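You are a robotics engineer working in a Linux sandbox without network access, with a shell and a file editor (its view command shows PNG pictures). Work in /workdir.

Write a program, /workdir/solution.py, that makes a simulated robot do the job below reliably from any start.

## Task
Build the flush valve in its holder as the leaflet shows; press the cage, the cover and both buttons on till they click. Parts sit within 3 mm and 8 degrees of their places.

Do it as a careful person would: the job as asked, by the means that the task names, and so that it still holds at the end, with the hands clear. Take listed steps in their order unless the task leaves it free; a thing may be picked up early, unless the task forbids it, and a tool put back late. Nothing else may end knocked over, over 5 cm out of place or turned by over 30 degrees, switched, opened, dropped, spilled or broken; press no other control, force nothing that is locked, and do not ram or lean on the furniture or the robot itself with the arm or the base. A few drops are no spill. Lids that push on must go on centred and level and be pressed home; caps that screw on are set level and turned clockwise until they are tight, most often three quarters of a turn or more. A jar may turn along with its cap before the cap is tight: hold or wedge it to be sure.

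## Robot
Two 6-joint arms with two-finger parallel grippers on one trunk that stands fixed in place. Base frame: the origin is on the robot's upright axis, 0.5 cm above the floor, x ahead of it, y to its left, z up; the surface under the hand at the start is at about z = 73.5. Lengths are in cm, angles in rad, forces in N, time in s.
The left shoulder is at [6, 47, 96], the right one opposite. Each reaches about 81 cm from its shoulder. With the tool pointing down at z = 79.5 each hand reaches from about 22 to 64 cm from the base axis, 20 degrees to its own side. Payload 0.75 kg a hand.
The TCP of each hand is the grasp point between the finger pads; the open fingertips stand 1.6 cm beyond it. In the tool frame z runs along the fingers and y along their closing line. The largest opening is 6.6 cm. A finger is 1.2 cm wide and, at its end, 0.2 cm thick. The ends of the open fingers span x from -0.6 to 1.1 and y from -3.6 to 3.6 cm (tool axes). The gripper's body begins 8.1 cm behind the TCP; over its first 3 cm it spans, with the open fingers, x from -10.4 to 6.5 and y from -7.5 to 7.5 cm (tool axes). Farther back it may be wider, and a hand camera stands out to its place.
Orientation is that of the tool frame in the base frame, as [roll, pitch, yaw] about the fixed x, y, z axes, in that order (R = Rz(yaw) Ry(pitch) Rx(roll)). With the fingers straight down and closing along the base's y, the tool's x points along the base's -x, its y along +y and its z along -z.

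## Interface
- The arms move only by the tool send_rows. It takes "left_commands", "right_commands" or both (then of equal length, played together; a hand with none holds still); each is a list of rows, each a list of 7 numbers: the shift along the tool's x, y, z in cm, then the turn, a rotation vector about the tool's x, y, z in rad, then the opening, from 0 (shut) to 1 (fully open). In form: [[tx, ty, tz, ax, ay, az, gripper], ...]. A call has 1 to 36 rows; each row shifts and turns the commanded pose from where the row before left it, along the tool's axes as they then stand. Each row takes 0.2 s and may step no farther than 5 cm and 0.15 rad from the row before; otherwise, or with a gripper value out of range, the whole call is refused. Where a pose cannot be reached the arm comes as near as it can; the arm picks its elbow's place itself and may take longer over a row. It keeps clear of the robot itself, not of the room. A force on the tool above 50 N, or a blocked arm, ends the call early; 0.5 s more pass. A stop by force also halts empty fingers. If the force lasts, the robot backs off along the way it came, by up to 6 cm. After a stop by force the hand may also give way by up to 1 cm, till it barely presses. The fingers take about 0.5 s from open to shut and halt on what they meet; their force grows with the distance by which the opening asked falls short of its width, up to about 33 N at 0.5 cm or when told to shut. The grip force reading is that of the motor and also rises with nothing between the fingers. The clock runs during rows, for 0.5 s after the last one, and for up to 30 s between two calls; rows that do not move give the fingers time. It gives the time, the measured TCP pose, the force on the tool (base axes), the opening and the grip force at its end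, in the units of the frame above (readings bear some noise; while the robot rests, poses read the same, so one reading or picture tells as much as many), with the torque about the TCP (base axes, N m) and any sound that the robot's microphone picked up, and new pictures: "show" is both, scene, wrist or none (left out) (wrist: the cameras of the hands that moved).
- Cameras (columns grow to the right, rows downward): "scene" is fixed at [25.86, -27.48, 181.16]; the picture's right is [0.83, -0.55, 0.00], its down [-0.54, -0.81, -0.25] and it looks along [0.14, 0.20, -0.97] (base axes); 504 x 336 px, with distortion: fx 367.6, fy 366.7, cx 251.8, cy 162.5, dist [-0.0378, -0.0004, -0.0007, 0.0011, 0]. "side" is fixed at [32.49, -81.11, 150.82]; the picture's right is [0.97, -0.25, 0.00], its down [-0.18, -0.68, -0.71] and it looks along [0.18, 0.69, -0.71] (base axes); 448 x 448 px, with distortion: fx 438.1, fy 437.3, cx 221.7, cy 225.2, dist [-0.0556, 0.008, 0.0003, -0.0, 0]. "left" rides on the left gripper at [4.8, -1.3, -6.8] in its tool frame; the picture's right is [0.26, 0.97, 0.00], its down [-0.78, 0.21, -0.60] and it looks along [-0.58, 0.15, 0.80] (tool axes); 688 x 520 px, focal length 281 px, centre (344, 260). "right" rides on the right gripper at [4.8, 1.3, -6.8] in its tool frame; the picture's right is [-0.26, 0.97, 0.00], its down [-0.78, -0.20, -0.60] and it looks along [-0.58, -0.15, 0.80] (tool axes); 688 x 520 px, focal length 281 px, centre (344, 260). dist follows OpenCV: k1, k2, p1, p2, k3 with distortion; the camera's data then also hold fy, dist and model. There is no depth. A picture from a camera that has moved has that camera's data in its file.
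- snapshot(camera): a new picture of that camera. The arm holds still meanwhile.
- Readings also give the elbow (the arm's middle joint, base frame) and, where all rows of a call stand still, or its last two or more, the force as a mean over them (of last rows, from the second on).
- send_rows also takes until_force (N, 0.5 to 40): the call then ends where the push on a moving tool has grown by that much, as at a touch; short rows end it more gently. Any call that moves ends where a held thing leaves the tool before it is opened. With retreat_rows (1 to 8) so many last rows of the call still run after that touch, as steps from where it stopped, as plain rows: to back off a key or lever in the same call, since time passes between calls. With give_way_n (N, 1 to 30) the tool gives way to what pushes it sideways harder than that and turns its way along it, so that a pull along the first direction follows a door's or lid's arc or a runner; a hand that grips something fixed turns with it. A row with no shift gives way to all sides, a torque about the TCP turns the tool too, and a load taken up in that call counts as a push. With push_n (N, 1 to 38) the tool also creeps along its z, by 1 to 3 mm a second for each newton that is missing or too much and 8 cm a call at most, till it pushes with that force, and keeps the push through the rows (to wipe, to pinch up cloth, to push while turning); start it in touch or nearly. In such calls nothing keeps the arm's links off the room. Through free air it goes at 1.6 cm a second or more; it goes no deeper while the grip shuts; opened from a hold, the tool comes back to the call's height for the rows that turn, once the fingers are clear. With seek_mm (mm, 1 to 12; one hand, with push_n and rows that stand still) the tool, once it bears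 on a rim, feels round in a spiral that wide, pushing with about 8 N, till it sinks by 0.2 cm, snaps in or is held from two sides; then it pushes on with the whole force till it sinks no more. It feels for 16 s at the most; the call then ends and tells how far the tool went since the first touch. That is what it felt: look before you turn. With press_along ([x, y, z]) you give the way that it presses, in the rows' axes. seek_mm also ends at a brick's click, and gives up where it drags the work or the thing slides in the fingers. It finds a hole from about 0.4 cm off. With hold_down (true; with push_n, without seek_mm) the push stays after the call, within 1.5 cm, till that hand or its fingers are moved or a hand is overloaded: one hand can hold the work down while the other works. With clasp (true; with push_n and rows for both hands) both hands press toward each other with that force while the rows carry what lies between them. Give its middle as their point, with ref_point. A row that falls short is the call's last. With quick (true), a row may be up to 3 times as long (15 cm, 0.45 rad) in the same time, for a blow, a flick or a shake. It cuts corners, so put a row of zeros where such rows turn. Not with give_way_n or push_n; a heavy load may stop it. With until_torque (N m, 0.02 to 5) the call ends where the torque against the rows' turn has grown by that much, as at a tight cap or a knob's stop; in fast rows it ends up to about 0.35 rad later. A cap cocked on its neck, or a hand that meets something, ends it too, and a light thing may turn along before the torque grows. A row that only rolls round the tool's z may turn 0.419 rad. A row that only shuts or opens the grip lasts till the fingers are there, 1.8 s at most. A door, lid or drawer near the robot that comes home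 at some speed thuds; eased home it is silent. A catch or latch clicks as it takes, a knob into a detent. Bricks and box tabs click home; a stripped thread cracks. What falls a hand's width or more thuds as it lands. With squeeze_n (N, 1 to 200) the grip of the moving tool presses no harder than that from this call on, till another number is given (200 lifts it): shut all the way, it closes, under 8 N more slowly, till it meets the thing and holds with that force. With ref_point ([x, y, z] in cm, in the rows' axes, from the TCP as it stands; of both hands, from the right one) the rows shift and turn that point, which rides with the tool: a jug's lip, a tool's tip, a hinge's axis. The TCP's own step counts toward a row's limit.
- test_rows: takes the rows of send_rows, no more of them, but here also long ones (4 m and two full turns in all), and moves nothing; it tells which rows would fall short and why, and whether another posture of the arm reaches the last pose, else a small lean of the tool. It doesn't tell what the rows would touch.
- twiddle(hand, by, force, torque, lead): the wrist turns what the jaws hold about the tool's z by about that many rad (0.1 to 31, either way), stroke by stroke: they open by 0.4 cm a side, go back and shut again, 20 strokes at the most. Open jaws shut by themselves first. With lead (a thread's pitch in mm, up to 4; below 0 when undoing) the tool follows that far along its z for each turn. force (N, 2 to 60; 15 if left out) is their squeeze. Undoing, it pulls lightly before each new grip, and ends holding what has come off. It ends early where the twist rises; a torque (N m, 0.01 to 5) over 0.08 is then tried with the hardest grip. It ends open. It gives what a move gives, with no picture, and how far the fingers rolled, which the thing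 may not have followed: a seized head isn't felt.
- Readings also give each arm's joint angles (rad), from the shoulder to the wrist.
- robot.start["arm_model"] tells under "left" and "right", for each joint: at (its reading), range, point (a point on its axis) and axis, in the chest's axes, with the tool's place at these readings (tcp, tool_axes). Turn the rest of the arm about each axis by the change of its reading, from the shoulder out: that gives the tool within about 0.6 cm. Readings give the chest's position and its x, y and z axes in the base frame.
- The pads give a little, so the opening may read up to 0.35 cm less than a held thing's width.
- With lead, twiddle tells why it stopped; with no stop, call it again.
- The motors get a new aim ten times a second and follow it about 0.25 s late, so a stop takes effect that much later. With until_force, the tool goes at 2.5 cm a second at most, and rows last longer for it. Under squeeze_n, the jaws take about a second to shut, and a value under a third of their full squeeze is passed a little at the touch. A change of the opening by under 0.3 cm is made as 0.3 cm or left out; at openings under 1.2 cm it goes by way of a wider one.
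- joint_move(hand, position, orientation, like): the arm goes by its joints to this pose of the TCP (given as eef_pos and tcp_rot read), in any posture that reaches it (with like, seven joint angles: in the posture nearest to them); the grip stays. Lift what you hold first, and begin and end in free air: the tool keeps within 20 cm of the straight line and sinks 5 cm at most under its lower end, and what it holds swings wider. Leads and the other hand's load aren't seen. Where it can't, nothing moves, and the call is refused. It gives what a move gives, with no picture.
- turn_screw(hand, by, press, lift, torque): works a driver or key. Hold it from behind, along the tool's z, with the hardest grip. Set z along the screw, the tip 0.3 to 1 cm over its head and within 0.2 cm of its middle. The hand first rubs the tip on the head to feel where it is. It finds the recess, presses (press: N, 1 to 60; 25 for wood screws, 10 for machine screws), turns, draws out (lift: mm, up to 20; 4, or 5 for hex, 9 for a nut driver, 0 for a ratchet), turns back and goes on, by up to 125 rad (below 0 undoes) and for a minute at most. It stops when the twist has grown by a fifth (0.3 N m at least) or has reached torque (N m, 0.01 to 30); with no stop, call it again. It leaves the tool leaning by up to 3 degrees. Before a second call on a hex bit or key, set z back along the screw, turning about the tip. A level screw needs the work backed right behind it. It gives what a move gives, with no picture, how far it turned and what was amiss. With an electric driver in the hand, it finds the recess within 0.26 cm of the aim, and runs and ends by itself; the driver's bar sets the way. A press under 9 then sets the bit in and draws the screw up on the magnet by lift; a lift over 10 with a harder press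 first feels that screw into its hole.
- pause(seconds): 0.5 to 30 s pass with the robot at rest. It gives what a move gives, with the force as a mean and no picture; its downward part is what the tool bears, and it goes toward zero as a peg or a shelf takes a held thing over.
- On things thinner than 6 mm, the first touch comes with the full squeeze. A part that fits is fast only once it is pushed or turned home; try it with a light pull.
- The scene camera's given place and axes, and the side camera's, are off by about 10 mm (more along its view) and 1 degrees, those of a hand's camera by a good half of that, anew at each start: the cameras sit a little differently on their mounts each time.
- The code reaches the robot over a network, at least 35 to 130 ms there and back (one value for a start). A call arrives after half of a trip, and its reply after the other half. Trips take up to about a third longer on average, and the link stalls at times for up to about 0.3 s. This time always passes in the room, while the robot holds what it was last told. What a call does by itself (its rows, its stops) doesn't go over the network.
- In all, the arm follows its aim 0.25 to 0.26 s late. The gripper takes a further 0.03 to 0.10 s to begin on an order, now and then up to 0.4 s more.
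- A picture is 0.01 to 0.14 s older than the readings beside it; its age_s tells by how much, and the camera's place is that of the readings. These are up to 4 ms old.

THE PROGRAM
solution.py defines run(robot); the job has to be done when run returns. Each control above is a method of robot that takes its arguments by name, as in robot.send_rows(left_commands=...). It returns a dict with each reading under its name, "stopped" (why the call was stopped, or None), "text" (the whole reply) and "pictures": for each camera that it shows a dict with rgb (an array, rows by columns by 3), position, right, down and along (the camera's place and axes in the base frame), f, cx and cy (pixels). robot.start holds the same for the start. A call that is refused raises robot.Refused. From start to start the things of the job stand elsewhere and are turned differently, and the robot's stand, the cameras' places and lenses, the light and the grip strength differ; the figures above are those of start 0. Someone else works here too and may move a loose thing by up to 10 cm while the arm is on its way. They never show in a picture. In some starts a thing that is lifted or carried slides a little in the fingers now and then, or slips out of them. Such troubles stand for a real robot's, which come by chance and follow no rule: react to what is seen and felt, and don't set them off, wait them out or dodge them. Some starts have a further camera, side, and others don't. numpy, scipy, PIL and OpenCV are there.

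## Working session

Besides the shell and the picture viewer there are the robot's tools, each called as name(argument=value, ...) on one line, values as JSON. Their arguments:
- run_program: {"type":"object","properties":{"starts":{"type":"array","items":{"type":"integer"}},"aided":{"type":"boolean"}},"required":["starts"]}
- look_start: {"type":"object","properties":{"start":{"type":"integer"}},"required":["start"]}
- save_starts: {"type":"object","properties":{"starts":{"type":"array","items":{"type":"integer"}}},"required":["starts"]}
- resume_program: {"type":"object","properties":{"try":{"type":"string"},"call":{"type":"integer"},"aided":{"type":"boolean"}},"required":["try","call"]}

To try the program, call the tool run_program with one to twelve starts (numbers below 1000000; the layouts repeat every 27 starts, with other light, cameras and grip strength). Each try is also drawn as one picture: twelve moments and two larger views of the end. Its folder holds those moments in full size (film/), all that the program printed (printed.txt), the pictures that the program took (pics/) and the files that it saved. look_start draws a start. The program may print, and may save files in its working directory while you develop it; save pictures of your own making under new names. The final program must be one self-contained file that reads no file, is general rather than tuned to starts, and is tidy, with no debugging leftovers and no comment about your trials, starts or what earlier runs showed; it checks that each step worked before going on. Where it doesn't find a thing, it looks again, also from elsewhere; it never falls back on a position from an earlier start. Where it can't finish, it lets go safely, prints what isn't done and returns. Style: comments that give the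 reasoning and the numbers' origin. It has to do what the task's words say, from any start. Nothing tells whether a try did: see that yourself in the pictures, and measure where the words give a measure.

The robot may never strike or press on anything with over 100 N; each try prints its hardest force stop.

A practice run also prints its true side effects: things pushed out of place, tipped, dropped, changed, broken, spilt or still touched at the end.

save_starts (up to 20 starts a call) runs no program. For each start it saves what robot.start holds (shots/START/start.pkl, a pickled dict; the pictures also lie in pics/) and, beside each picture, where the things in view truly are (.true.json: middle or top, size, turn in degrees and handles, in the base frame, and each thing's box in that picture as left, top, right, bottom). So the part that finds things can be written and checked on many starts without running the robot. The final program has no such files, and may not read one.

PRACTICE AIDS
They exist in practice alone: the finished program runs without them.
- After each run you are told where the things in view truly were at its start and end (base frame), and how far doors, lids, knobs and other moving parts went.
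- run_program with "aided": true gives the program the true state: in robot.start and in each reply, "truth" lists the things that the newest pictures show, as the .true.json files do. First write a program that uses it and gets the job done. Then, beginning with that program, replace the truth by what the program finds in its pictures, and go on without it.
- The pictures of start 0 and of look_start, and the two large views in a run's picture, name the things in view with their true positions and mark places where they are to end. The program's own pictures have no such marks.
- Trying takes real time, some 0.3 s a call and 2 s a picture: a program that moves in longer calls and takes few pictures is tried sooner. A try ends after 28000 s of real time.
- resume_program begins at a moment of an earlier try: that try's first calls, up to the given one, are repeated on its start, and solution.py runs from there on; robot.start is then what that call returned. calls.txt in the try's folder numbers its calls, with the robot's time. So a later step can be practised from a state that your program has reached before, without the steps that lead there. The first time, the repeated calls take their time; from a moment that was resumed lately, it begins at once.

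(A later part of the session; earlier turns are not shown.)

```bash
cd /workdir && cat src/g_sight.py
```

```text
from f_world import *  #DEV


# ---------------------------------------------------------------------------
# Reading a picture: following what is known, and recognising what is not.
# ---------------------------------------------------------------------------
def muted(hue):
    """Cameras differ most in how strong a strong colour comes out, so those are all made alike."""
    return unit(hue) * 0.7 * np.tanh(length(hue) / 0.7)


def grown(mask, border=0):
    """A mask made one pixel wider all round."""
    return cv2.dilate(mask.astype(np.uint8), np.ones((3, 3)), borderValue=border) > 0


def leading(guesses, most):
    """The best few of some guesses, which begin with their scores."""
    guesses = sorted(guesses, key=lambda guess: -guess[0])[:most]
    return [guess for guess in guesses if guess[0] > max(guesses[0][0] - 0.2, 0.3)]


class Sight:
    """What one picture adds to the world."""

    def __init__(self, world, picture, side):
        self.world, self.picture, self.side, self.camera = world, picture, side, side + " camera"
        self.readings = [(side, world.joints[side], world.gap[side]) for side in SHOULDER]
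        self.fits, self.seen, self.riddles = {}, set(), []

    def again(self):
        """Takes the world's arms back to the moment of this picture, to read it anew."""
        for reading in self.readings:
            self.world.read_arm(*reading)
        return Sight(self.world, self.picture, self.side)

    def read(self, search=False, fingers=False):
        if fingers:
            # The mount is least sure along the view, where an error isn't a mere shift of the outline.
            along = self.world.value[self.camera][:3, 2]
            self.follow(self.side, [np.r_[along * depth, 0, 0, 0, 0] for depth in (0, -0.8, 0.8, -1.6, 1.6)])
        doubted = set(self.world.missing)
        self.review()
        if search:
            # What failed to show from one side and shows from another may lie on another face than believed.
            for name in sorted(doubted & self.seen):
                self.confirm(PARTS[name])
            self.search()

    def solids(self, without=()):
        back = inverse(self.world.pose(self.camera))
        return [(shape, back @ T, scale) for name, (shape, T, scale) in self.world.solids().items()
                if name not in without]

    def fit(self, name, shape, others, step=np.zeros(7)):
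        world = self.world
        T, J = world.seen_from(self.camera, name)
        # Only what lies near the line of sight can hide it or stand behind it.
        line = apply(T, shape.middle)
        others = [(s, P, scale) for s, P, scale in others
                  if length(np.cross(apply(P, s.middle), unit(line)))
                  < s.radius + 2 + 1.3 * shape.radius * length(apply(P, s.middle)) / length(line)]
        solid = shape, T, 1 if name in SHOULDER else world.scale
        return Fit(self.picture, solid, others, world.pose(self.camera)[2, :3], J @ world.cov @ J.T, step)

    def accept(self, name, fit):
        self.world.learn(self.world.seen_from(self.camera, name)[1], fit)
        self.seen.add(name)
        self.fits[name] = fit

    def follow(self, name, steps=(np.zeros(7),)):
        """Refines a known pose, starting from each of some guesses. Gives the best fit, taken or not."""
        shape = SHAPES.get(name) or hand_shapes(self.world.gap[name])[0]
        others = self.solids({name} | self.world.missing)
        fit = max((self.fit(name, shape, others, step) for step in steps), key=lambda f: f.merit)
        # An outline laid on the wrong edges seldom finds 0.4 of its own; the right ones give 0.6 to 0.9.
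        if fit.merit > (0.6 if name in self.world.missing else 0.4):
            self.accept(name, fit)
        return fit

    def follow_held(self, name):
        """Follows a part in a hand from several guesses, since its edges have like ones close beside them."""
        # A spin of 3.5 degrees lays one edge of a cage's rib on the next.
        steps = [np.eye(7)[5] * spin * DEG for spin in ((0, -3.5, 3.5) if PARTS[name].folds else (0,))]
        if self.world.parent[name] != self.side:
            # The other hand's camera judges distance by size alone. It may have missed
            # a slide between the pads of 1 mm, or a pivot of the long pipe by 2 degrees.
            A, pivot = adjoint(inverse(self.world.value[name]) @ frame(PAD)), SHAPES[name].height * DEG / 6
            self.world.loosen(name, A @ spread((0.1, 0, 0.1), (0, pivot, 0)) @ A.T)
            steps += [np.r_[A[:, 4] * pivot * k, 0] for k in (-1.5, 1.5)]
        return self.follow(name, steps)

    def review(self):
        """Follows all known things, those that look largest first. Loose ones that fail to show go missing."""
        world = self.world
        eye = world.pose(self.camera)[:3, 3]
        for name in sorted(world.things, key=lambda n: length(world.pose(n)[:3, 3] - eye) / SHAPES[n].radius):
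            self.fits[name] = fit = self.follow_held(name) if world.parent[name] in SHOULDER else self.follow(name)
            if name in self.seen:
                world.missing.discard(name)
            elif world.loose(name) and fit.amount > 40 and fit.support < 0.25 and length(fit.solid[1][:3, 3]) < 45:
                world.missing.add(name)

    def guess(self, name, T, doubt, others, parent=None):
        """Tries a part at a pose, without learning from it."""
        self.world.put("guess", T, doubt, parent)
        return self.fit("guess", SHAPES[name], others)

    def mark_score(self, fit):
        """How plainly a button shows the mark of the face that should be in view: its dot or its pocket."""
        shape, T, scale = fit.placed
        height = fit.edges.local[:, 2]
        mark = (height == shape.height) | (height < 0)
        score = 0.5 * (fit.found[mark].mean() - 0.5) if fit.support and mark.any() else 0
        # The dot is mostly 0.4 to 0.9 darker, in log brightness, than the face all round it.
        rim = shape.points[shape.points[:, 2] == shape.height] * scale
        pixels = self.picture.project(np.array([apply(T, rim * (r, r, 1)) for r in (0.5, 1.45)]))
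        inner, outer = np.log(cv2.remap(self.picture.rgb, pixels.astype(np.float32), None, cv2.INTER_LINEAR).mean(-1) + 8)
        return score + (T[:3, 2] @ unit(T[:3, 3]) < -0.3) * np.clip(np.percentile(outer - inner, 10) - 0.25, 0, 0.25)

    def confirm(self, part):
        """Checks a loose part against its look-alikes: itself turned or on another face, or the other button."""
        world, name = self.world, part.name
        if not world.loose(name) or name in world.missing or self.fits[name].amount < 20:
            return
        T, others = world.pose(name), self.solids({name} | world.missing)
        level = T[:3, 2 if abs(T[2, 2]) < 0.8 else 0]
        # Once a button has been in the hand, it can only be mistaken for the other one where that one lies.
        kinds = [p for p in PARTS.values() if p is part or p.boxy and part.boxy and world.loose(p.name) and (
            name not in world.handled or p.name in world.things and length(offset(T, world.pose(p.name))[:3]) < 2)]
        rivals = [(kind, kind.resting(rot_z(yaw) @ rest, apply(T, part.shape.middle * world.scale), world.scale))
                  for kind in kinds for rest in kind.rests
                  for yaw in np.arctan2(level[1], level[0]) + np.arange(4) * 90 * DEG]
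        rivals += [(part, T @ spin) for spin in part.false_spins if part.folds > 1 or abs(T[2, 2]) > 0.99]

        def score(rival):
            kind, pose = rival
            # The filter has bent the camera's place by a millimetre or two to suit what it believes.
            fit = self.guess(kind.name, pose, world.footing(kind, pose, 0.3, 8 * DEG) + spread(0.15, 0), others)
            # Standing upright is likeliest, and a button's mark settles the matter.
            return fit.merit + 0.06 * (tilt_of(pose) < 0.1) + 0.04 * (pose is T) + (self.mark_score(fit) if kind.boxy else 0)

        kind, pose = max([(part, T)] + rivals, key=score)
        if kind is not part or length(offset(T, part.turned_like(pose, T))[3:]) > 0.25:
            note("confirm", name, tilt_of(T) / DEG, score((part, T)), kind.name, tilt_of(pose) / DEG, score((kind, pose)))  #DEV
            world.missing = (world.missing | {name}) - {kind.name}
            self.enter(kind.name, pose, world.missing)
        if self.fits[name].merit < 0.45 and self.fits[name].amount > 40:
            world.missing.add(name)

    def ground(self):
        """The rays of every second pixel, where they meet the table's plane, and which do so in reach."""
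        C = self.world.pose(self.camera)
        columns, rows = np.meshgrid(*(np.arange(0, n, 2) for n in self.picture.size))
        rays = self.picture.rays(np.c_[columns.ravel(), rows.ravel()]).reshape(*rows.shape, 3)
        way = rays @ C[:3, :3].T
        spots = C[:3, 3] + way * C[2, 3] / np.maximum(-way[..., 2:], 1e-3)
        near = np.min([length(spots[..., :2] - T[:2, 3]) for T in SHOULDER.values()], 0) < 85
        return rays, spots, near & (length(spots - C[:3, 3]) < 70) & (spots[..., 0] > 10)

    def colours(self):
        """For every second pixel: log colour, the table's colour there, and whether the robot hides it."""
        rays, spots, near = self.ground
        robot = first_hit(self.solids(PARTS), rays.reshape(-1, 3))[1].reshape(near.shape) >= 0
        robot = grown(grown(robot))
        image = np.log(cv2.GaussianBlur(self.picture.rgb.astype(np.float32), (0, 0), 1)[::2, ::2] + 8) @ OPPONENT.T
        # Most of what is in reach is bare table; its shade drifts slowly over the picture.
        usable = near & ~robot
        middle = usable & (np.abs(spots[..., 0] - 45) < 22)
        table = np.zeros_like(image) + np.median(image[middle if middle.any() else ~robot], 0)
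        for tolerance in (0.07, 0.05, 0.04):
            step = image - table
            bare = (usable & (length(step[..., 1:]) < tolerance) & (np.abs(step[..., 0]) < 0.35)).astype(np.float32)
            table += (cv2.GaussianBlur(step * bare[..., None], (0, 0), 10)
                      / (cv2.GaussianBlur(bare, (0, 0), 10)[..., None] + 0.01))
        return image, table, robot

    def covered(self):
        """Which pixels aren't bare table. A shadow darkens the table but keeps its hue."""
        image, table, _ = self.colours
        step = image - table
        contrast = np.max([length(step[..., 1:]) / 0.075, step[..., 0] / 0.3, step[..., 0] / -0.8], 0)
        # The blurred fringe of a strong colour doesn't count.
        return contrast > np.maximum(1, 0.35 * cv2.dilate(contrast, np.ones((3, 3))))

    def backdrop(self):
        """Which pixels show something far wider than any part: the leaflet, the floor, a wall."""
        rays, spots, _ = self.ground
        labels = cv2.connectedComponents((~self.covered & ~self.colours[2]).astype(np.uint8))[1]
        wide = (labels == 0) | (np.bincount(labels.ravel())[labels] < 1500)
        depth = length(spots - self.world.pose(self.camera)[:3, 3]) / length(rays)
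        # A disc of this radius (in pixels of the half-size picture) is too wide for the holder.
        radius = 7.0 * self.picture.f / 2 / np.minimum(depth, 60)
        cores = cv2.distanceTransform(wide.astype(np.uint8), cv2.DIST_L2, 5) > radius
        return wide & (cv2.distanceTransform((~cores).astype(np.uint8), cv2.DIST_L2, 5) < radius + 2)

    def blobs(self, known):
        """The patches that are neither table, robot nor a known thing, the largest first.

        With each come the pixels that can't tell, and whether most of its outline is in view.
        """
        rays, spots, near = self.ground
        solids = self.solids([name for name in self.world.solids() if name not in known])
        robot, things = self.colours[2], grown((first_hit(solids, rays.reshape(-1, 3))[1] >= 0).reshape(near.shape))
        mask = ~grown(~grown(self.covered & ~(robot | things | self.backdrop)))
        labels = cv2.connectedComponents(mask.astype(np.uint8))[1]
        rim = mask & grown(~mask, border=1)
        # The shares of an outline that may be lost to the robot or the frame, to the backdrop and to other things.
        losses = ((grown(robot, border=1), 0.15), (grown(self.backdrop), 0.33), (grown(things), 0.5))
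        eye, found = self.world.pose(self.camera)[:3, 3], []
        for label in np.flatnonzero(np.bincount(labels.ravel())[1:] > 15) + 1:
            blob = labels == label
            # Its size square to the line of sight: from a button's end face up to the holder, in cm2.
            area = np.sum((length(spots[blob] - eye) * 2 / self.picture.f) ** 2 / length(rays[blob]) ** 3)
            loss = max(lost[blob & rim].mean() / most for lost, most in losses)
            if near[blob].mean() > 0.5 and 1.5 < area < 400 and loss < 2:
                found.append((area, blob, robot | things, loss < 1))
        return [entry[1:] for entry in sorted(found, key=lambda entry: -entry[0])]

    def spots_under(self, cells, height):
        """Where the lines of sight through some of every second pixel come down to a height."""
        C = self.world.pose(self.camera)
        way = self.picture.rays(2 * np.atleast_2d(cells)) @ C[:3, :3].T
        return C[:3, 3] + way * (height - C[2, 3]) / np.minimum(way[:, 2:], -1e-3)

    def oddness(self, part, pixels):
        """How unlike a part's colour some pixels are; its own give up to about 0.3."""
        image, table, _ = self.colours
        brightness = np.percentile(image[pixels][:, 0] - table[pixels][:, 0], 70) + np.log(BACKDROP).mean()
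        colour = OPPONENT @ part.shape.colour
        return np.hypot(length(muted(np.median(image[pixels][:, 1:], 0)) - muted(colour[1:])),
                        (brightness - colour[0]) * (0.1 if part.shape.shiny else 0.3))

    def outline_match(self, part, R, blob, hidden):
        """Lays a part, turned by R, under a blob. Gives the overlap of the outlines, and the pose."""
        C, scale = self.world.pose(self.camera), self.world.scale
        cells = np.argwhere(blob)[:, ::-1]
        # A coarse grid over the blob and as much again round it.
        half = np.ptp(cells, axis=0).max() * 0.8 + 3
        steps = np.linspace(-half, half, 32)
        grid = np.stack(np.meshgrid(steps, steps), -1).reshape(-1, 2) + (cells.min(0) + cells.max(0)) / 2
        index = tuple(np.clip(np.round(grid).astype(int), 0, np.array(blob.shape[::-1]) - 1).T[::-1])
        shown = self.picture.holds(2 * grid, 0) & ~hidden[index]
        before_backdrop = shown & self.backdrop[index]
        shown &= ~before_backdrop
        inside, rays = blob[index] & shown, self.picture.rays(2 * grid)
        height = apply(part.resting(R, UP, scale), part.shape.middle * scale)[2]
        spot = target = self.spots_under(cells.mean(0), height)[0]
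        for _ in range(2 if shown.all() else 5):
            T = part.resting(R, spot, scale)
            hit = first_hit([(part.shape, inverse(C) @ T, scale)], rays)[1] == 0
            if not 0.4 < np.sum(hit & shown) / max(inside.sum(), 1) < 3:
                return 0.0, T
            spot = spot + target - self.spots_under(grid[hit & shown].mean(0), height)[0]
        # What is hidden counts half against the match.
        return np.sum(hit & inside) / (np.sum((hit & shown) | inside) + 0.5 * np.sum(hit & ~shown & ~before_backdrop)), T

    def guesses_filling(self, blob, hidden, names):
        """The likeliest parts and poses that would fill a blob, as (score, name, pose)."""
        found = []
        for name in names:
            odd = self.oddness(PARTS[name], blob)
            for k, turns in enumerate(PARTS[name].attitudes(20 * DEG) if odd < 0.42 else ()):
                tries = []
                for R in turns:
                    if len(tries) < 5 or any(overlap for overlap, _ in tries):
                        tries.append(self.outline_match(PARTS[name], R, blob, hidden))
                # Things stand upright more often than not.
                found += [(overlap - odd - 0.1 * (k > 0), name, T) for overlap, T in tries if overlap > 0.45]
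        return leading(found, 16)

    def guesses_within(self, blob, hidden, names):
        """Parts that touch in the picture make one blob, so each is slid to where it lies within that."""
        back, scale, found = inverse(self.world.pose(self.camera)), self.world.scale, []
        cells = np.argwhere(blob)[:, ::-1]
        cells = cells[np.all(cells % int(1 + np.sqrt(len(cells) / 400)) == 0, 1)]
        # Bare table where the part should be counts heavily against it; beyond the frame nothing can be told.
        worth = np.pad(np.where(grown(blob), 1, np.where(hidden | self.backdrop, 0, -3)), 1)
        for name in names:
            part, guesses = PARTS[name], []
            skin = part.shape.skin[::1 + len(part.shape.skin) // 150] * scale
            for k, turns in enumerate(part.attitudes(10 * DEG)):
                for R in turns:
                    T = part.resting(R, np.zeros(2), scale)
                    spots = self.spots_under(cells, apply(T, part.shape.middle * scale)[2]) * (1, 1, 0)
                    pixels = self.picture.project(apply(back @ T, skin) + (spots @ back[:3, :3].T)[:, None]) / 2
                    columns, rows = np.clip(np.round(pixels).astype(int), -1, blob.shape[::-1]).T
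                    values = worth[rows + 1, columns + 1]
                    best = values.mean(0).argmax()
                    inside = values[:, best] > 0
                    area = cv2.contourArea(cv2.convexHull(pixels[best].astype(np.float32))) * inside.mean()
                    # What looks smaller than 32 px square would find some edges that fit in any clutter.
                    if area > max(16 ** 2, 0.2 * blob.sum()) and values[:, best].mean() > 0.5:
                        odd = self.oddness(part, (rows[inside, best], columns[inside, best]))
                        guesses.append((values[:, best].mean() - odd - 0.1 * (k > 0) - 0.3 * max(1 - area / blob.sum(), 0),
                                        name, frame(spots[best]) @ T))
            found += leading(guesses, 6)
        return found

    def recognise(self, guesses, names):
        """The guess that the picture's edges bear out best, as (score, name, pose)."""
        others, found = self.solids(names), [(0, None, None)]
        for score, name, T in guesses:
            fit = self.guess(name, T, self.world.footing(PARTS[name], T, 0.3, 12 * DEG), others)
            found.append((0.5 * score + fit.merit, name, T))
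        return max(found, key=lambda entry: entry[0])

    def search(self, close=False):
        """Looks for the missing parts among what the known ones don't explain.

        A part that is partly hidden, or only fills some of a blob, is easily mistaken; that takes a close look.
        """
        world, tried = self.world, []
        while world.missing:
            unseen = [name for name in PARTS if name in world.missing or world.loose(name) and name not in self.seen]
            blobs = self.blobs([name for name in world.things if name not in unseen])
            for blob, hidden, whole in blobs:
                if not (whole or close) or any(np.sum(blob & old) > 0.8 * np.sum(blob | old) for old in tried):
                    continue
                tried.append(blob)
                guesses = self.guesses_filling(blob, hidden, unseen) + (self.guesses_within(blob, hidden, unseen) if close else [])
                score, name, T = self.recognise(guesses, unseen)
                if close and score > 0.85: note("within", name, score, T[:3, 3], tilt_of(T) / DEG)  #DEV
                # Right guesses score 1 to 1.3. A part believed to lie elsewhere needs a better score than it had.
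                if score > 0.95 and (name in world.missing or score > world.trust[name] + 0.05):
                    self.enter(name, T, unseen)
                    world.trust[name] = score
                    world.missing.discard(name)
                    self.confirm(PARTS[name])
                    break
            else:
                self.riddles = [np.median(self.ground[1][blob], 0) for blob, _, whole in blobs for _ in range(1 + whole)]
                return

    def enter(self, name, T, unseen):
        """Enters a new find. Its place came from this picture, so it says nothing about the camera's."""
        world = self.world
        world.put(name, T, world.footing(PARTS[name], T, 0.3, 12 * DEG))
        fit = self.fit(name, SHAPES[name], self.solids({name, *unseen}))
        world.put(name, T, world.footing(PARTS[name], T, 1.2, 12 * DEG))
        world.loosen(name, world.footing(PARTS[name], T, 10, 0))
        J = world.seen_from(self.camera, name)[1]
        fit.pull = np.linalg.solve(np.eye(7) + fit.information @ (J @ world.cov @ J.T + fit.slack),
                                   fit.information @ fit.step + fit.pull)
        self.accept(name, fit)
```

```bash
cd /workdir && cat src/h_plan.py; cat dev/x_drop.py
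```

```text
from g_sight import *  #DEV


# ---------------------------------------------------------------------------
# Planning: which hand takes a part how, where it changes its grip, from where
# the other hand watches, and the way through the air.
# ---------------------------------------------------------------------------
# Costs are in the units of strain(); setting a part down and taking it again is worth this many.
REGRIP = 2.0
# A part this near to its place's axis is on its way in, or lies on its lead-in.
OVER_PLACE = 1.5
# The line of sight, in a hand's camera, through the half of its picture that the fingers leave free.
BESIDE_FINGERS = unit(np.array([0, -0.42, 1]))
Move = collections.namedtuple("Move", "side grip end final threaded")


def crowding(distance, least, ample):
    """0 with ample room, 1 at the least that will do, infinite below."""
    return np.where(distance < least, np.inf, (np.maximum(ample - distance, 0) / (ample - least)) ** 2)


def backed_off(T, share=1.0):
    """A tool pose on the way to or from a grip: up, and back along the fingers."""
    return raised(T @ frame(-4 * share * UP), 3 * share)


def lowest(poses, points):
    """The heights of a frame's points over the table, for a stack of its poses."""
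    return poses[..., 2, :3] @ points.T + poses[..., 2, 3:]


class Planner:
    def __init__(self, world):
        self.world = world
        self.table = []

    def obstacles(self, without=()):
        """Surface points of the things that aren't in a hand."""
        world = self.world
        return np.concatenate([np.empty((0, 3))] + [
            apply(world.pose(name), SHAPES[name].skin * world.scale) for name in world.things
            if name not in without and world.parent[name] not in SHOULDER])

    def arm_points(self, side):
        return np.concatenate([apply(T, shape.skin) for name, (shape, T, _) in self.world.solids().items()
                               if name.startswith(side) or self.world.parent.get(name) == side]
                              + [apply(self.world.pose(side), hand_shapes(WIDEST)[2].corners)])

    def bodies(self, side, q):
        """The shapes of hand and forearm, each with its poses at a stack of joint angles."""
        links = [self.world.pose(side + " shoulder") @ F for F in joint_frames(q + self.world.value[side + " offsets"])]
        return (hand_shapes(WIDEST)[2], links[5]), (LINK, links[2])

    def arm_room(self, side, q, points):
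        return np.min([shape.distance(poses, points) for shape, poses in self.bodies(side, q)], 0)

    def arm_gaps(self, side, goal):
        """How far an arm stays from the other one, at each step of the direct way to some joint angles."""
        return self.arm_room(side, np.linspace(self.world.joints[side], goal, 15), self.arm_points(OTHER[side]))

    def body_room(self, side, tools, hand):
        """The hand must clear the robot's body both truly and by the readings, which the robot goes by."""
        return np.minimum(body_room(inverse(self.world.pose("robot")) @ tools, hand),
                          body_room(SHOULDER[side] @ tool_at(self.world.joints_for(side, tools)), hand))

    def grips(self, part):
        """The tool in the part's frame, for each azimuth and tilt."""
        return frame(part.grip_points * self.world.scale, leaning(AZIMUTHS, TILTS)) @ frame(part.aside * self.world.scale - PAD)

    def opening(self, half_width):
        return min(2 * half_width * self.world.scale + 1.8, WIDEST)

    @functools.lru_cache(maxsize=None)
    def grip_costs(self, part):
        """Infinite where anything but the pads would touch the part."""
        costs, grips = np.full(AZIMUTHS.shape, np.inf), self.grips(part)
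        for half_width in np.unique(part.half_widths):
            these = part.half_widths == half_width
            hand = hand_shapes(2 * half_width * self.world.scale + 0.6)[2]
            costs[these] = np.where(hand.distance(grips[these], part.shape.skin * self.world.scale) > 0.22, 0, np.inf)
        # What is right before the hand's lens runs out of the picture, and is placed poorly.
        from_lens = KDTree(part.shape.skin * self.world.scale).query((grips @ frame(LENS))[..., :3, 3])[0]
        return costs + part.cocking + 2 * crowding(from_lens, 1.5, 5)

    def reach_costs(self, side, part, pose, obstacles=None, heights=(0.0,), push=0, askew=False):
        """The cost of each grip on a part at a pose, and at heights above it.

        push is a force that the joints must have room to aim for; askew allows any grip on a box.
        """
        tools = pose @ self.grips(part)
        q = [self.world.joints_for(side, T) for T in (tools, raised(tools, heights[-1]), backed_off(tools))]
        costs = self.grip_costs(part) + np.max(strain(np.array(q)), 0)
        costs += crowding(HIGHEST[1] - (q[0] - push * levers(q[0]) / STIFFNESS)[..., 1], 2 * DEG, 6 * DEG) if push else 0
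        costs += 3 * part.askew + part.half_widths if askew else np.where(part.askew, np.inf, 0)
        # With the camera on top the hand hides the work from the other one.
        costs += 0.5 * (tools[..., 2, 0] > 0.2)
        for half_width in np.unique(part.half_widths):
            hand = hand_shapes(self.opening(half_width))[2]
            these = (part.half_widths == half_width) & np.isfinite(costs)
            # Only the fingertips may come close to the table; the grip is then taken a little higher.
            room, tips = lowest(tools[these], hand.corners), hand.corners[:, 2] > 1
            costs[these] += 0.3 * crowding(room[:, tips].min(-1), -0.1, 0.3) + crowding(room[:, ~tips].min(-1), 0.8, 3)
            these &= np.isfinite(costs)
            costs[these] += 2 * crowding(np.min([self.body_room(side, backed_off(tools[these], share), hand)
                                                 for share in (0, 0.6, 1.2)], 0), 0.4, 2)
            these &= np.isfinite(costs)
            if obstacles is not None and these.any():
                near = obstacles[length(obstacles - pose[:3, 3]) < 26]
                shut = hand_shapes(2 * half_width * self.world.scale)[2]
                room = ([shut.distance(raised(tools[these], h), near) for h in heights]
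                        + [hand.distance(backed_off(raised(tools[these], heights[0]), s), near) for s in (0, 0.4, 1)])
                costs[these] += 2.5 * crowding(np.min(room, 0), 0, 2.5) + 12 * crowding(np.min(room, 0), 0, 0.4)
                if push:
                    # Fingers that come to rest on a neighbour take the push off the part.
                    costs[these] += 1.5 * (shut.distance(raised(tools[these], -0.25), near) < 0)
        return costs

    def free_spots(self, part):
        """Roomy places on the table to set a part down: near either arm, and between them."""
        spots = np.stack(np.meshgrid(np.arange(26, 56, 2.0), np.arange(-40, 41, 2.0)), -1).reshape(-1, 2)
        known = ConvexHull(self.table).equations
        spots = spots[np.max(spots @ known[:, :2].T + known[:, 2], 1) < 0]
        others = self.obstacles((part.name,))[::3, :2]
        room = np.array([length(others - spot).min() for spot in spots])
        room -= length((part.shape.skin - part.shape.middle)[:, :2]).max()
        picks = {int(np.argmax(np.minimum(room, 7) - 0.25 * length(spots - wish) - 99 * (room < 2)))
                 for wish in ((30, 0), (36, 12), (36, -12), (38, 26), (38, -26))}
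        return spots[[k for k in picks if room[k] >= 2]]

    def next_move(self, part, goal, penalties):
        """The first leg of the cheapest way to the goal: side, grip, and where that leg ends.

        It ends at the goal itself, or where the part is set down to be taken differently. If no
        way is found, it is fetched nearer and turned toward upright; that leg's end is left open.
        """
        world, sides = self.world, list(SHOULDER)
        obstacles = self.obstacles((part.name,))

        def costs(pose, *more, **options):
            return np.array([self.reach_costs(side, part, pose, *more, **options) for side in sides])

        if part.reversible:
            # Of a lying part's two like ends, the one nearer to the robot is to go up.
            T = world.pose(part.name)
            nearest = min((S[:3, 3] for S in SHOULDER.values()), key=lambda p: length(p - T[:3, 3]))
            if T[:3, 2] @ (nearest - T[:3, 3]) < 0:
                world.relabel(part.name, about(part.shape.middle * world.scale, rot_x(np.pi)))
        T = world.pose(part.name)
        start = costs(T, obstacles) + penalties
        # A part that is on its way in is pushed on as it sits; it is neither turned nor set down.
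        threaded = not world.loose(part.name) and length(offset(goal, T)[:2]) < OVER_PLACE
        goal = part.turned_like(goal, T) if threaded else goal
        # Fitting needs more care than fetching. Turns that leave the part looking the same will do.
        exact = 1.5 * costs(goal, obstacles, np.linspace(0.8, part.entries[0] + 2.5, 3), HARDEST_PUSH * part.tight)
        # A hand that comes from the other arm's side leaves that one little room to watch.
        fingers = (goal @ self.grips(part))[..., :2, 2]
        exact += [np.maximum(fingers @ unit((goal - SHOULDER[OTHER[side]])[:2, 3]), 0) ** 2 for side in sides]
        turns = np.arange(0, len(AZIMUTHS), len(AZIMUTHS) // (1 if threaded else part.folds or len(AZIMUTHS)))
        turned = np.array([np.roll(exact, -k, 1) for k in turns])
        stops = []
        if not threaded and np.min(start + turned.min(0)) > start.min() + exact.min() + REGRIP:
            # It may be set down upright or, if it lies on its side, on that side again.
            rests = [np.eye(3)] + [T[:3, :3]] * bool(world.loose(part.name) and abs(T[2, 2]) < 0.5)
            stops = [part.resting(rot_z(yaw) @ rest, spot, world.scale) for spot in self.free_spots(part)
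                     for rest in rests for yaw in np.arange(12) * 30 * DEG]
        tables, checked = [costs(T) for T in stops], set()
        while True:
            # Cost to go for each grip, over up to three stops; obstacles are only checked on the best route.
            layers = [turned.min(0)]
            for _ in range(3 if stops else 0):
                layers.append(np.min([c + np.min(c + layers[-1]) + REGRIP for c in tables], 0))
            depth, *grip = np.unravel_index(np.argmin(start + layers), np.shape(layers))
            first = grip = tuple(grip)
            if not np.isfinite(start[first] + layers[depth][first]):
                # Near the table the tool tilts 45 degrees either way; the rest of a grip's tilt stays with the part.
                start = costs(T, obstacles, askew=True) + penalties
                start += 15 * np.maximum(np.abs(TILTS - 5 * DEG) - 45 * DEG, 0)
                side, *grip = np.unravel_index(start.argmin(), start.shape)
                note("plan", part.name, sides[side], "askew", AZIMUTHS[tuple(grip)] / DEG, "tilt", TILTS[tuple(grip)] / DEG, start.min(), exact.min())  #DEV
                return None if threaded or np.isinf(start.min()) else Move(sides[side], tuple(grip), None, False, False)
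            route = []
            for layer in layers[:depth][::-1]:
                route.append(int(np.argmin([c[grip] + np.min(c + layer) for c in tables])))
                grip = np.unravel_index(np.argmin(tables[route[-1]] + layer), layer.shape)
            if checked.issuperset(route):
                break
            for k in set(route) - checked:
                tables[k] = costs(stops[k], obstacles)
            checked.update(route)
        note("plan", part.name, sides[first[0]], "tilt", round(TILTS[first[1:]] / DEG), "stops", depth, "costs", start[first], layers[depth][first])  #DEV
        end = stops[route[0]] if route else goal @ frame(R=rot_z(AZIMUTHS[turns[turned[(slice(None), *first)].argmin()], 0]))
        return Move(sides[first[0]], first[1:], end, not route, threaded)

    def next_press(self, part, penalties):
        """The hand, and its pose, for pressing on the top of a part where it stands."""
        T, obstacles = self.world.pose(part.name), self.obstacles((part.name,))
        costs = penalties + [self.reach_costs(side, part.from_above, T, obstacles, push=HARDEST_PUSH) for side in SHOULDER]
        side, *grip = np.unravel_index(costs.argmin(), costs.shape)
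        note("plan press", part.name, side, TILTS[tuple(grip)] / DEG, costs.min((1, 2)))  #DEV
        return Move(list(SHOULDER)[side], tuple(grip), T, True, True) if np.isfinite(costs.min()) else None

    def refuge(self, side, part):
        """Where over the table a hand can let go of its part, so that it comes to rest as upright as can be."""
        world, hand = self.world, hand_shapes(self.world.gap[side] + 1.8)[2]
        grip, leans = inverse(world.value[part.name]), np.arange(-180, 180, 2.5) * DEG
        # The part leans round the pads' closing line.
        turns = rot_y(leans) @ rot_z(np.arctan2(grip[0, 1], grip[1, 1]))
        poses = np.array([part.resting(R, np.zeros(2), world.scale) for R in turns])
        # Let go, it tips on as long as that lowers its centre of mass; 5 degrees are kept in hand.
        level = lowest(poses, part.shape.skin.mean(0)[None] * world.scale)[:, 0]
        ends = np.arange(len(leans))
        for _ in leans:
            ends = (ends + np.argmin([level.take(ends + k, mode="wrap") for k in (-1, 0, 1)], 0) - 1) % len(leans)
        tilt = np.max([np.roll(np.abs(leans[ends]), k) for k in (-2, 0, 2)], 0)
        drop = np.maximum(0.9 - lowest(poses @ grip, hand.corners[hand.corners[:, 2] < 1]).min(-1), 0)
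        drop = np.maximum(drop, 0.1 - lowest(poses @ grip, hand.corners).min(-1))
        fall = drop + level - level[ends]
        costs = np.where((drop < 2) & (fall < 5), 3 * tilt + 0.7 * fall + 0.3 * np.abs(leans), np.inf)
        best = np.argsort(costs)[:np.isfinite(costs).sum()]
        places = np.array([frame((*spot, 0), rot_z(yaw)) for spot in self.free_spots(part) for yaw in np.arange(24) * 15 * DEG])
        for k in best:
            options = places @ raised(poses[k], drop[k])
            tools = options @ grip
            room = np.minimum(hand.distance(tools, self.obstacles()), self.body_room(side, backed_off(tools, 0.5), hand) - 2)
            effort = strain(world.joints_for(side, tools)) + crowding(room, 0.4, 2.5)
            if effort.min() < 2:
                return options[effort.argmin()]
        return None

    def vantage(self, side, point, ray, distances, slopes, busy=(), watched=None):
        """A tool pose from which the hand's camera sees a point along one of its rays.

        slopes are the tool's tilts to try, in degrees; busy are poses that the other hand will take.
        """
        world = self.world
        slopes = np.multiply(slopes, DEG)
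        bearing = np.arctan2(*(point - world.pose(side + " shoulder")[:3, 3])[1::-1])
        azimuth, tilt, distance = (a.ravel() for a in np.meshgrid(bearing + np.arange(-75, 76, 15) * DEG, slopes, distances))
        mount = world.value[side + " camera"]
        tools = frame(point, leaning(azimuth, tilt)) @ frame(-mount[:3, 3] - np.outer(distance, mount[:3, :3] @ ray))
        hand = hand_shapes(WIDEST)[2]
        costs = strain(world.joints_for(side, tools)) + 0.1 * distance + 0.5 * np.abs(tilt - slopes[0])
        costs += crowding(np.min([hand.distance(tools, self.obstacles()), lowest(tools, hand.corners).min(-1),
                                  self.body_room(side, tools, hand)], 0), 2.5, 5)
        solids = [solid for name, solid in world.solids().items() if name in PARTS and world.loose(name)]
        if len(busy):
            other = np.concatenate([apply(T, shape.skin) for shape, poses in self.bodies(
                OTHER[side], world.joints_for(OTHER[side], np.array(busy))) for T in poses])
            free = np.isfinite(costs)
            costs[free] += crowding(self.arm_room(side, world.joints_for(side, tools[free]), other), 4, 7)
            # Two views tell most when they cross squarely.
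            costs += 1.5 * (unit(tools[:, :2, 1]) @ unit(busy[0][:2, 1])) ** 2
            solids += [(shape, busy[0], 1) for shape in hand_shapes(world.gap[OTHER[side]])[:2]]
        for k in np.flatnonzero(np.isfinite(costs)) if watched is not None else ():
            back = inverse(tools[k] @ mount)
            costs[k] += 4 * np.mean(first_hit([(s, back @ T, scale) for s, T, scale in solids], apply(back, watched))[0] < 0.9)
        return tools[costs.argmin()] if np.isfinite(costs.min()) else None

    def way(self, side, goal):
        """Joint angles from here to a goal, if it is free: all turn evenly, and the shoulder lifts the hand over things."""
        world, start = self.world, self.world.joints[side]
        count = 3 + int(np.max(np.abs(goal - start) * (60, 60, 45, 15, 20, 10)) / 2.5)
        lifts = np.arange(16) * 0.04
        q = np.linspace(start, goal, count)[:, None] - np.outer(lifts, np.eye(6)[1])
        tools = world.tool_at(side, q.reshape(-1, 6))
        things, arm = self.obstacles(), self.arm_points(OTHER[side])
        bodies = [(hand_shapes(max(world.gap[side], 0))[2], tools)]
        for name in world.things:
            if world.parent[name] == side:
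                skin = SHAPES[name].skin * world.scale
                bodies.append((Shape(BLACK, blocks=[block(*zip(skin.min(0), skin.max(0)))]), tools @ world.value[name]))
        room = np.min([[shape.distance(T, things), shape.distance(T, arm) - 2, lowest(T, shape.corners).min(-1),
                        body_room(inverse(world.pose("robot")) @ T, shape)]
                       for shape, T in bodies], (0, 1)).reshape(count, -1)
        toll = 1 + lifts + 3 * np.maximum(3.5 - room, 0) ** 3
        # Cheapest path through the grid of progress and lift; climbing passes every lift on the way.
        level = np.arange(len(lifts))
        total, choices = np.where(level == 0, 0, np.inf), []
        for column in toll:
            summed = np.cumsum(column) - column / 2
            options = total + np.abs(summed[:, None] - summed) + (column[:, None] + column) / 2
            choices.append(options.argmin(1))
            total = options.min(1)
        cells, leave = [], 0
        for k in range(count - 1, -1, -1):
            enter = choices[k][leave]
            cells += [(k, j) for j in np.linspace(leave, enter, abs(enter - leave) + 1).astype(int)]
            leave = enter
        index = tuple(np.transpose(cells[::-1]))
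        # It may begin or end in a tight spot, as long as that doesn't get tighter.
        room, tight = room[index], room[index] < 0.2
        excused = [np.cumprod(tight[::way] & (room[::way] > room[::way][0] - 0.5))[::way] for way in (1, -1)]
        if room.min() < 1.5: note("travel room", room.min(), room[0], room[-1])  #DEV
        return None if np.any(tight & ~np.any(excused, 0)) else q[index]


# drops some parts on purpose, in a random attitude, over a free spot
_advance, _bring = Job.advance, Fitting.bring
DROPPED = set()
def bring(self, hold):
    arm, part, world = self.arm, self.part, self.world
    seed = int(abs(arm.robot.start['left_eef_pos'][0] * 1e4 + arm.robot.start['pictures']['left']['rgb'][:9, :9].sum()))
    order = list(np.random.default_rng(seed).permutation(list(PARTS)[1:]))
    if part.name in order[:DROPS] and part.name not in DROPPED and not self.move.threaded:
        DROPPED.add(part.name); rng = np.random.default_rng(seed + len(DROPPED))
        spots = arm.planner.free_spots(part); hand = hand_shapes(WIDEST)[2]
        for k in range(3000):
            R = Rotation.random(random_state=rng).as_matrix()
            T = raised(part.resting(R, spots[rng.integers(len(spots))] + (4, 0), world.scale), rng.uniform(3, 9))
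            tool = (T @ inverse(world.value[part.name]))[None]
            if R[2, 2] < -0.2 + k / 3000 and strain(world.joints_for(arm.side, tool))[0] < 1.2 and min(lowest(tool, hand.corners).min(), hand.distance(tool, arm.planner.obstacles())[0], arm.planner.body_room(arm.side, backed_off(tool), hand)[0]) > 2.5: break
        arm.move_to(tool[0]); note('DROP', part.name, tilt_of(T) / DEG, T[:3, 3])
        arm.set_gap(WIDEST); arm.slide(raised(arm.pose, 2)); arm.set_gap(0)
        raise Setback('dropped on purpose')
    _bring(self, hold)
Fitting.bring = bring
DROPS = 4
```

```bash
cd /workdir; ls shots pics | head -40
```

```text
pics:
leaflet.png

shots:
0
1
10
11
12
13
2
3
4
5
6
7
8
9
```

```bash
cd /workdir; ls shots/1 shots/1/pics; python3 - <<'E'
import cv2,numpy as np,glob,os
ims=[]
for k in range(14):
    f=glob.glob(f'shots/{k}/pics/*side.png') or glob.glob(f'shots/{k}/pics/*scene.png')
    im=cv2.imread(f[0]); print(k,f[0],im.shape)
E
```

```text
shots/1:
pics
start.pkl

shots/1/pics:
000_left.json
000_left.png
000_left.true.json
000_right.json
000_right.png
000_right.true.json
000_scene.json
000_scene.png
000_scene.true.json
000_side.json
000_side.png
000_side.true.json
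0 shots/0/pics/000_side.png (448, 448, 3)
1 shots/1/pics/000_side.png (448, 448, 3)
2 shots/2/pics/000_side.png (448, 448, 3)
3 shots/3/pics/000_side.png (448, 448, 3)
4 shots/4/pics/000_side.png (448, 448, 3)
5 shots/5/pics/000_side.png (448, 448, 3)
6 shots/6/pics/000_side.png (448, 448, 3)
7 shots/7/pics/000_side.png (448, 448, 3)
8 shots/8/pics/000_side.png (448, 448, 3)
9 shots/9/pics/000_side.png (448, 448, 3)
10 shots/10/pics/000_side.png (448, 448, 3)
11 shots/11/pics/000_side.png (448, 448, 3)
12 shots/12/pics/000_side.png (448, 448, 3)
13 shots/13/pics/000_side.png (448, 448, 3)
```

View /workdir/pics/leaflet.png

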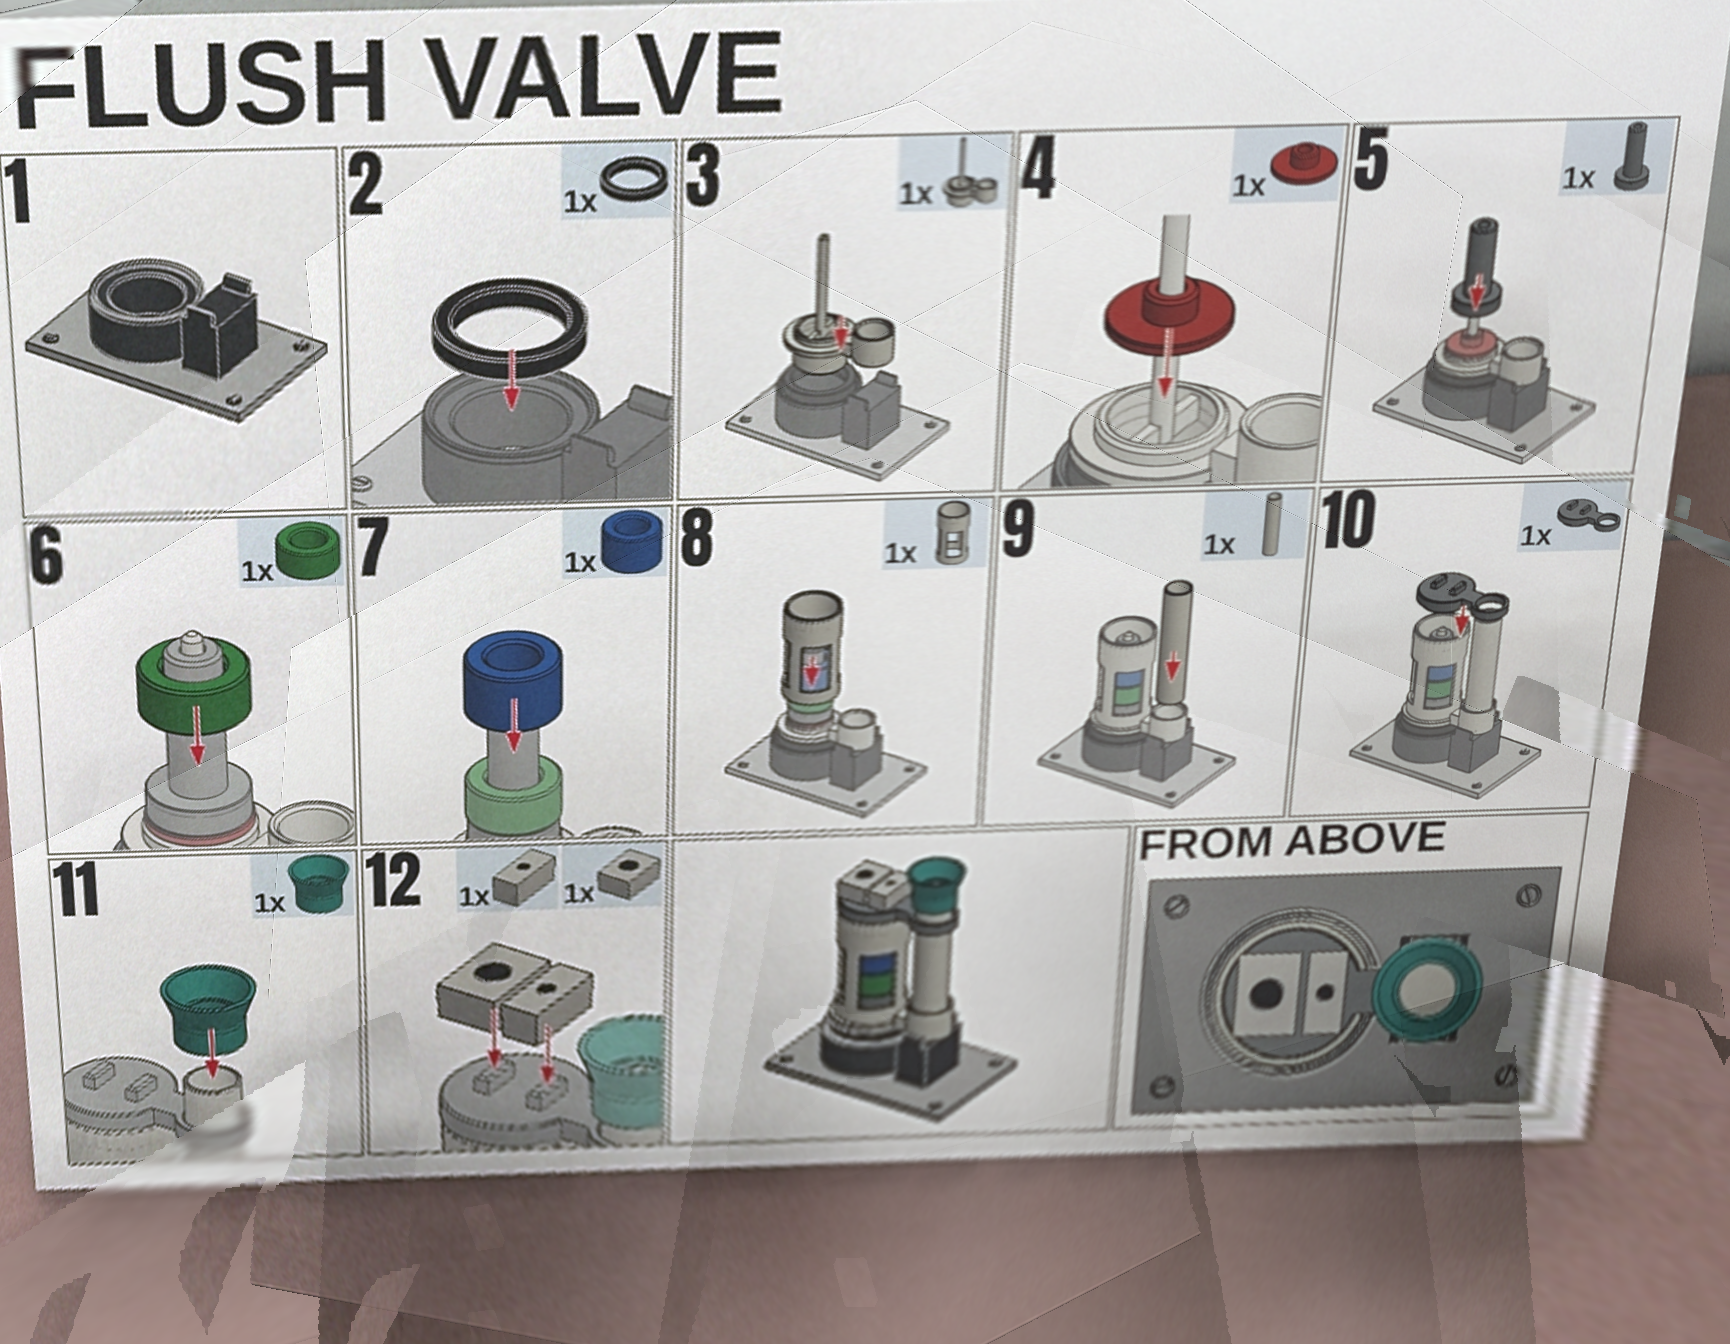

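```bash
cd /workdir && python3 - <<'E'
import cv2,numpy as np,glob,os
ims=[]
for k in range(14):
    im=cv2.imread(f'shots/{k}/pics/000_scene.png')
    c=im[0:230,40:290]
    M=cv2.getRotationMatrix2D((125,115),-52,1.7); M[:,2]+=(200-125,140-115)
    ims.append(cv2.warpAffine(c,M,(400,280),flags=cv2.INTER_CUBIC))
ims+= [np.zeros_like(ims[0])]*2
cv2.imwrite('/tmp/a.png',np.vstack([np.hstack(ims[i:i+4]) for i in range(0,16,4)]))
E
```

```text
(no output)
```

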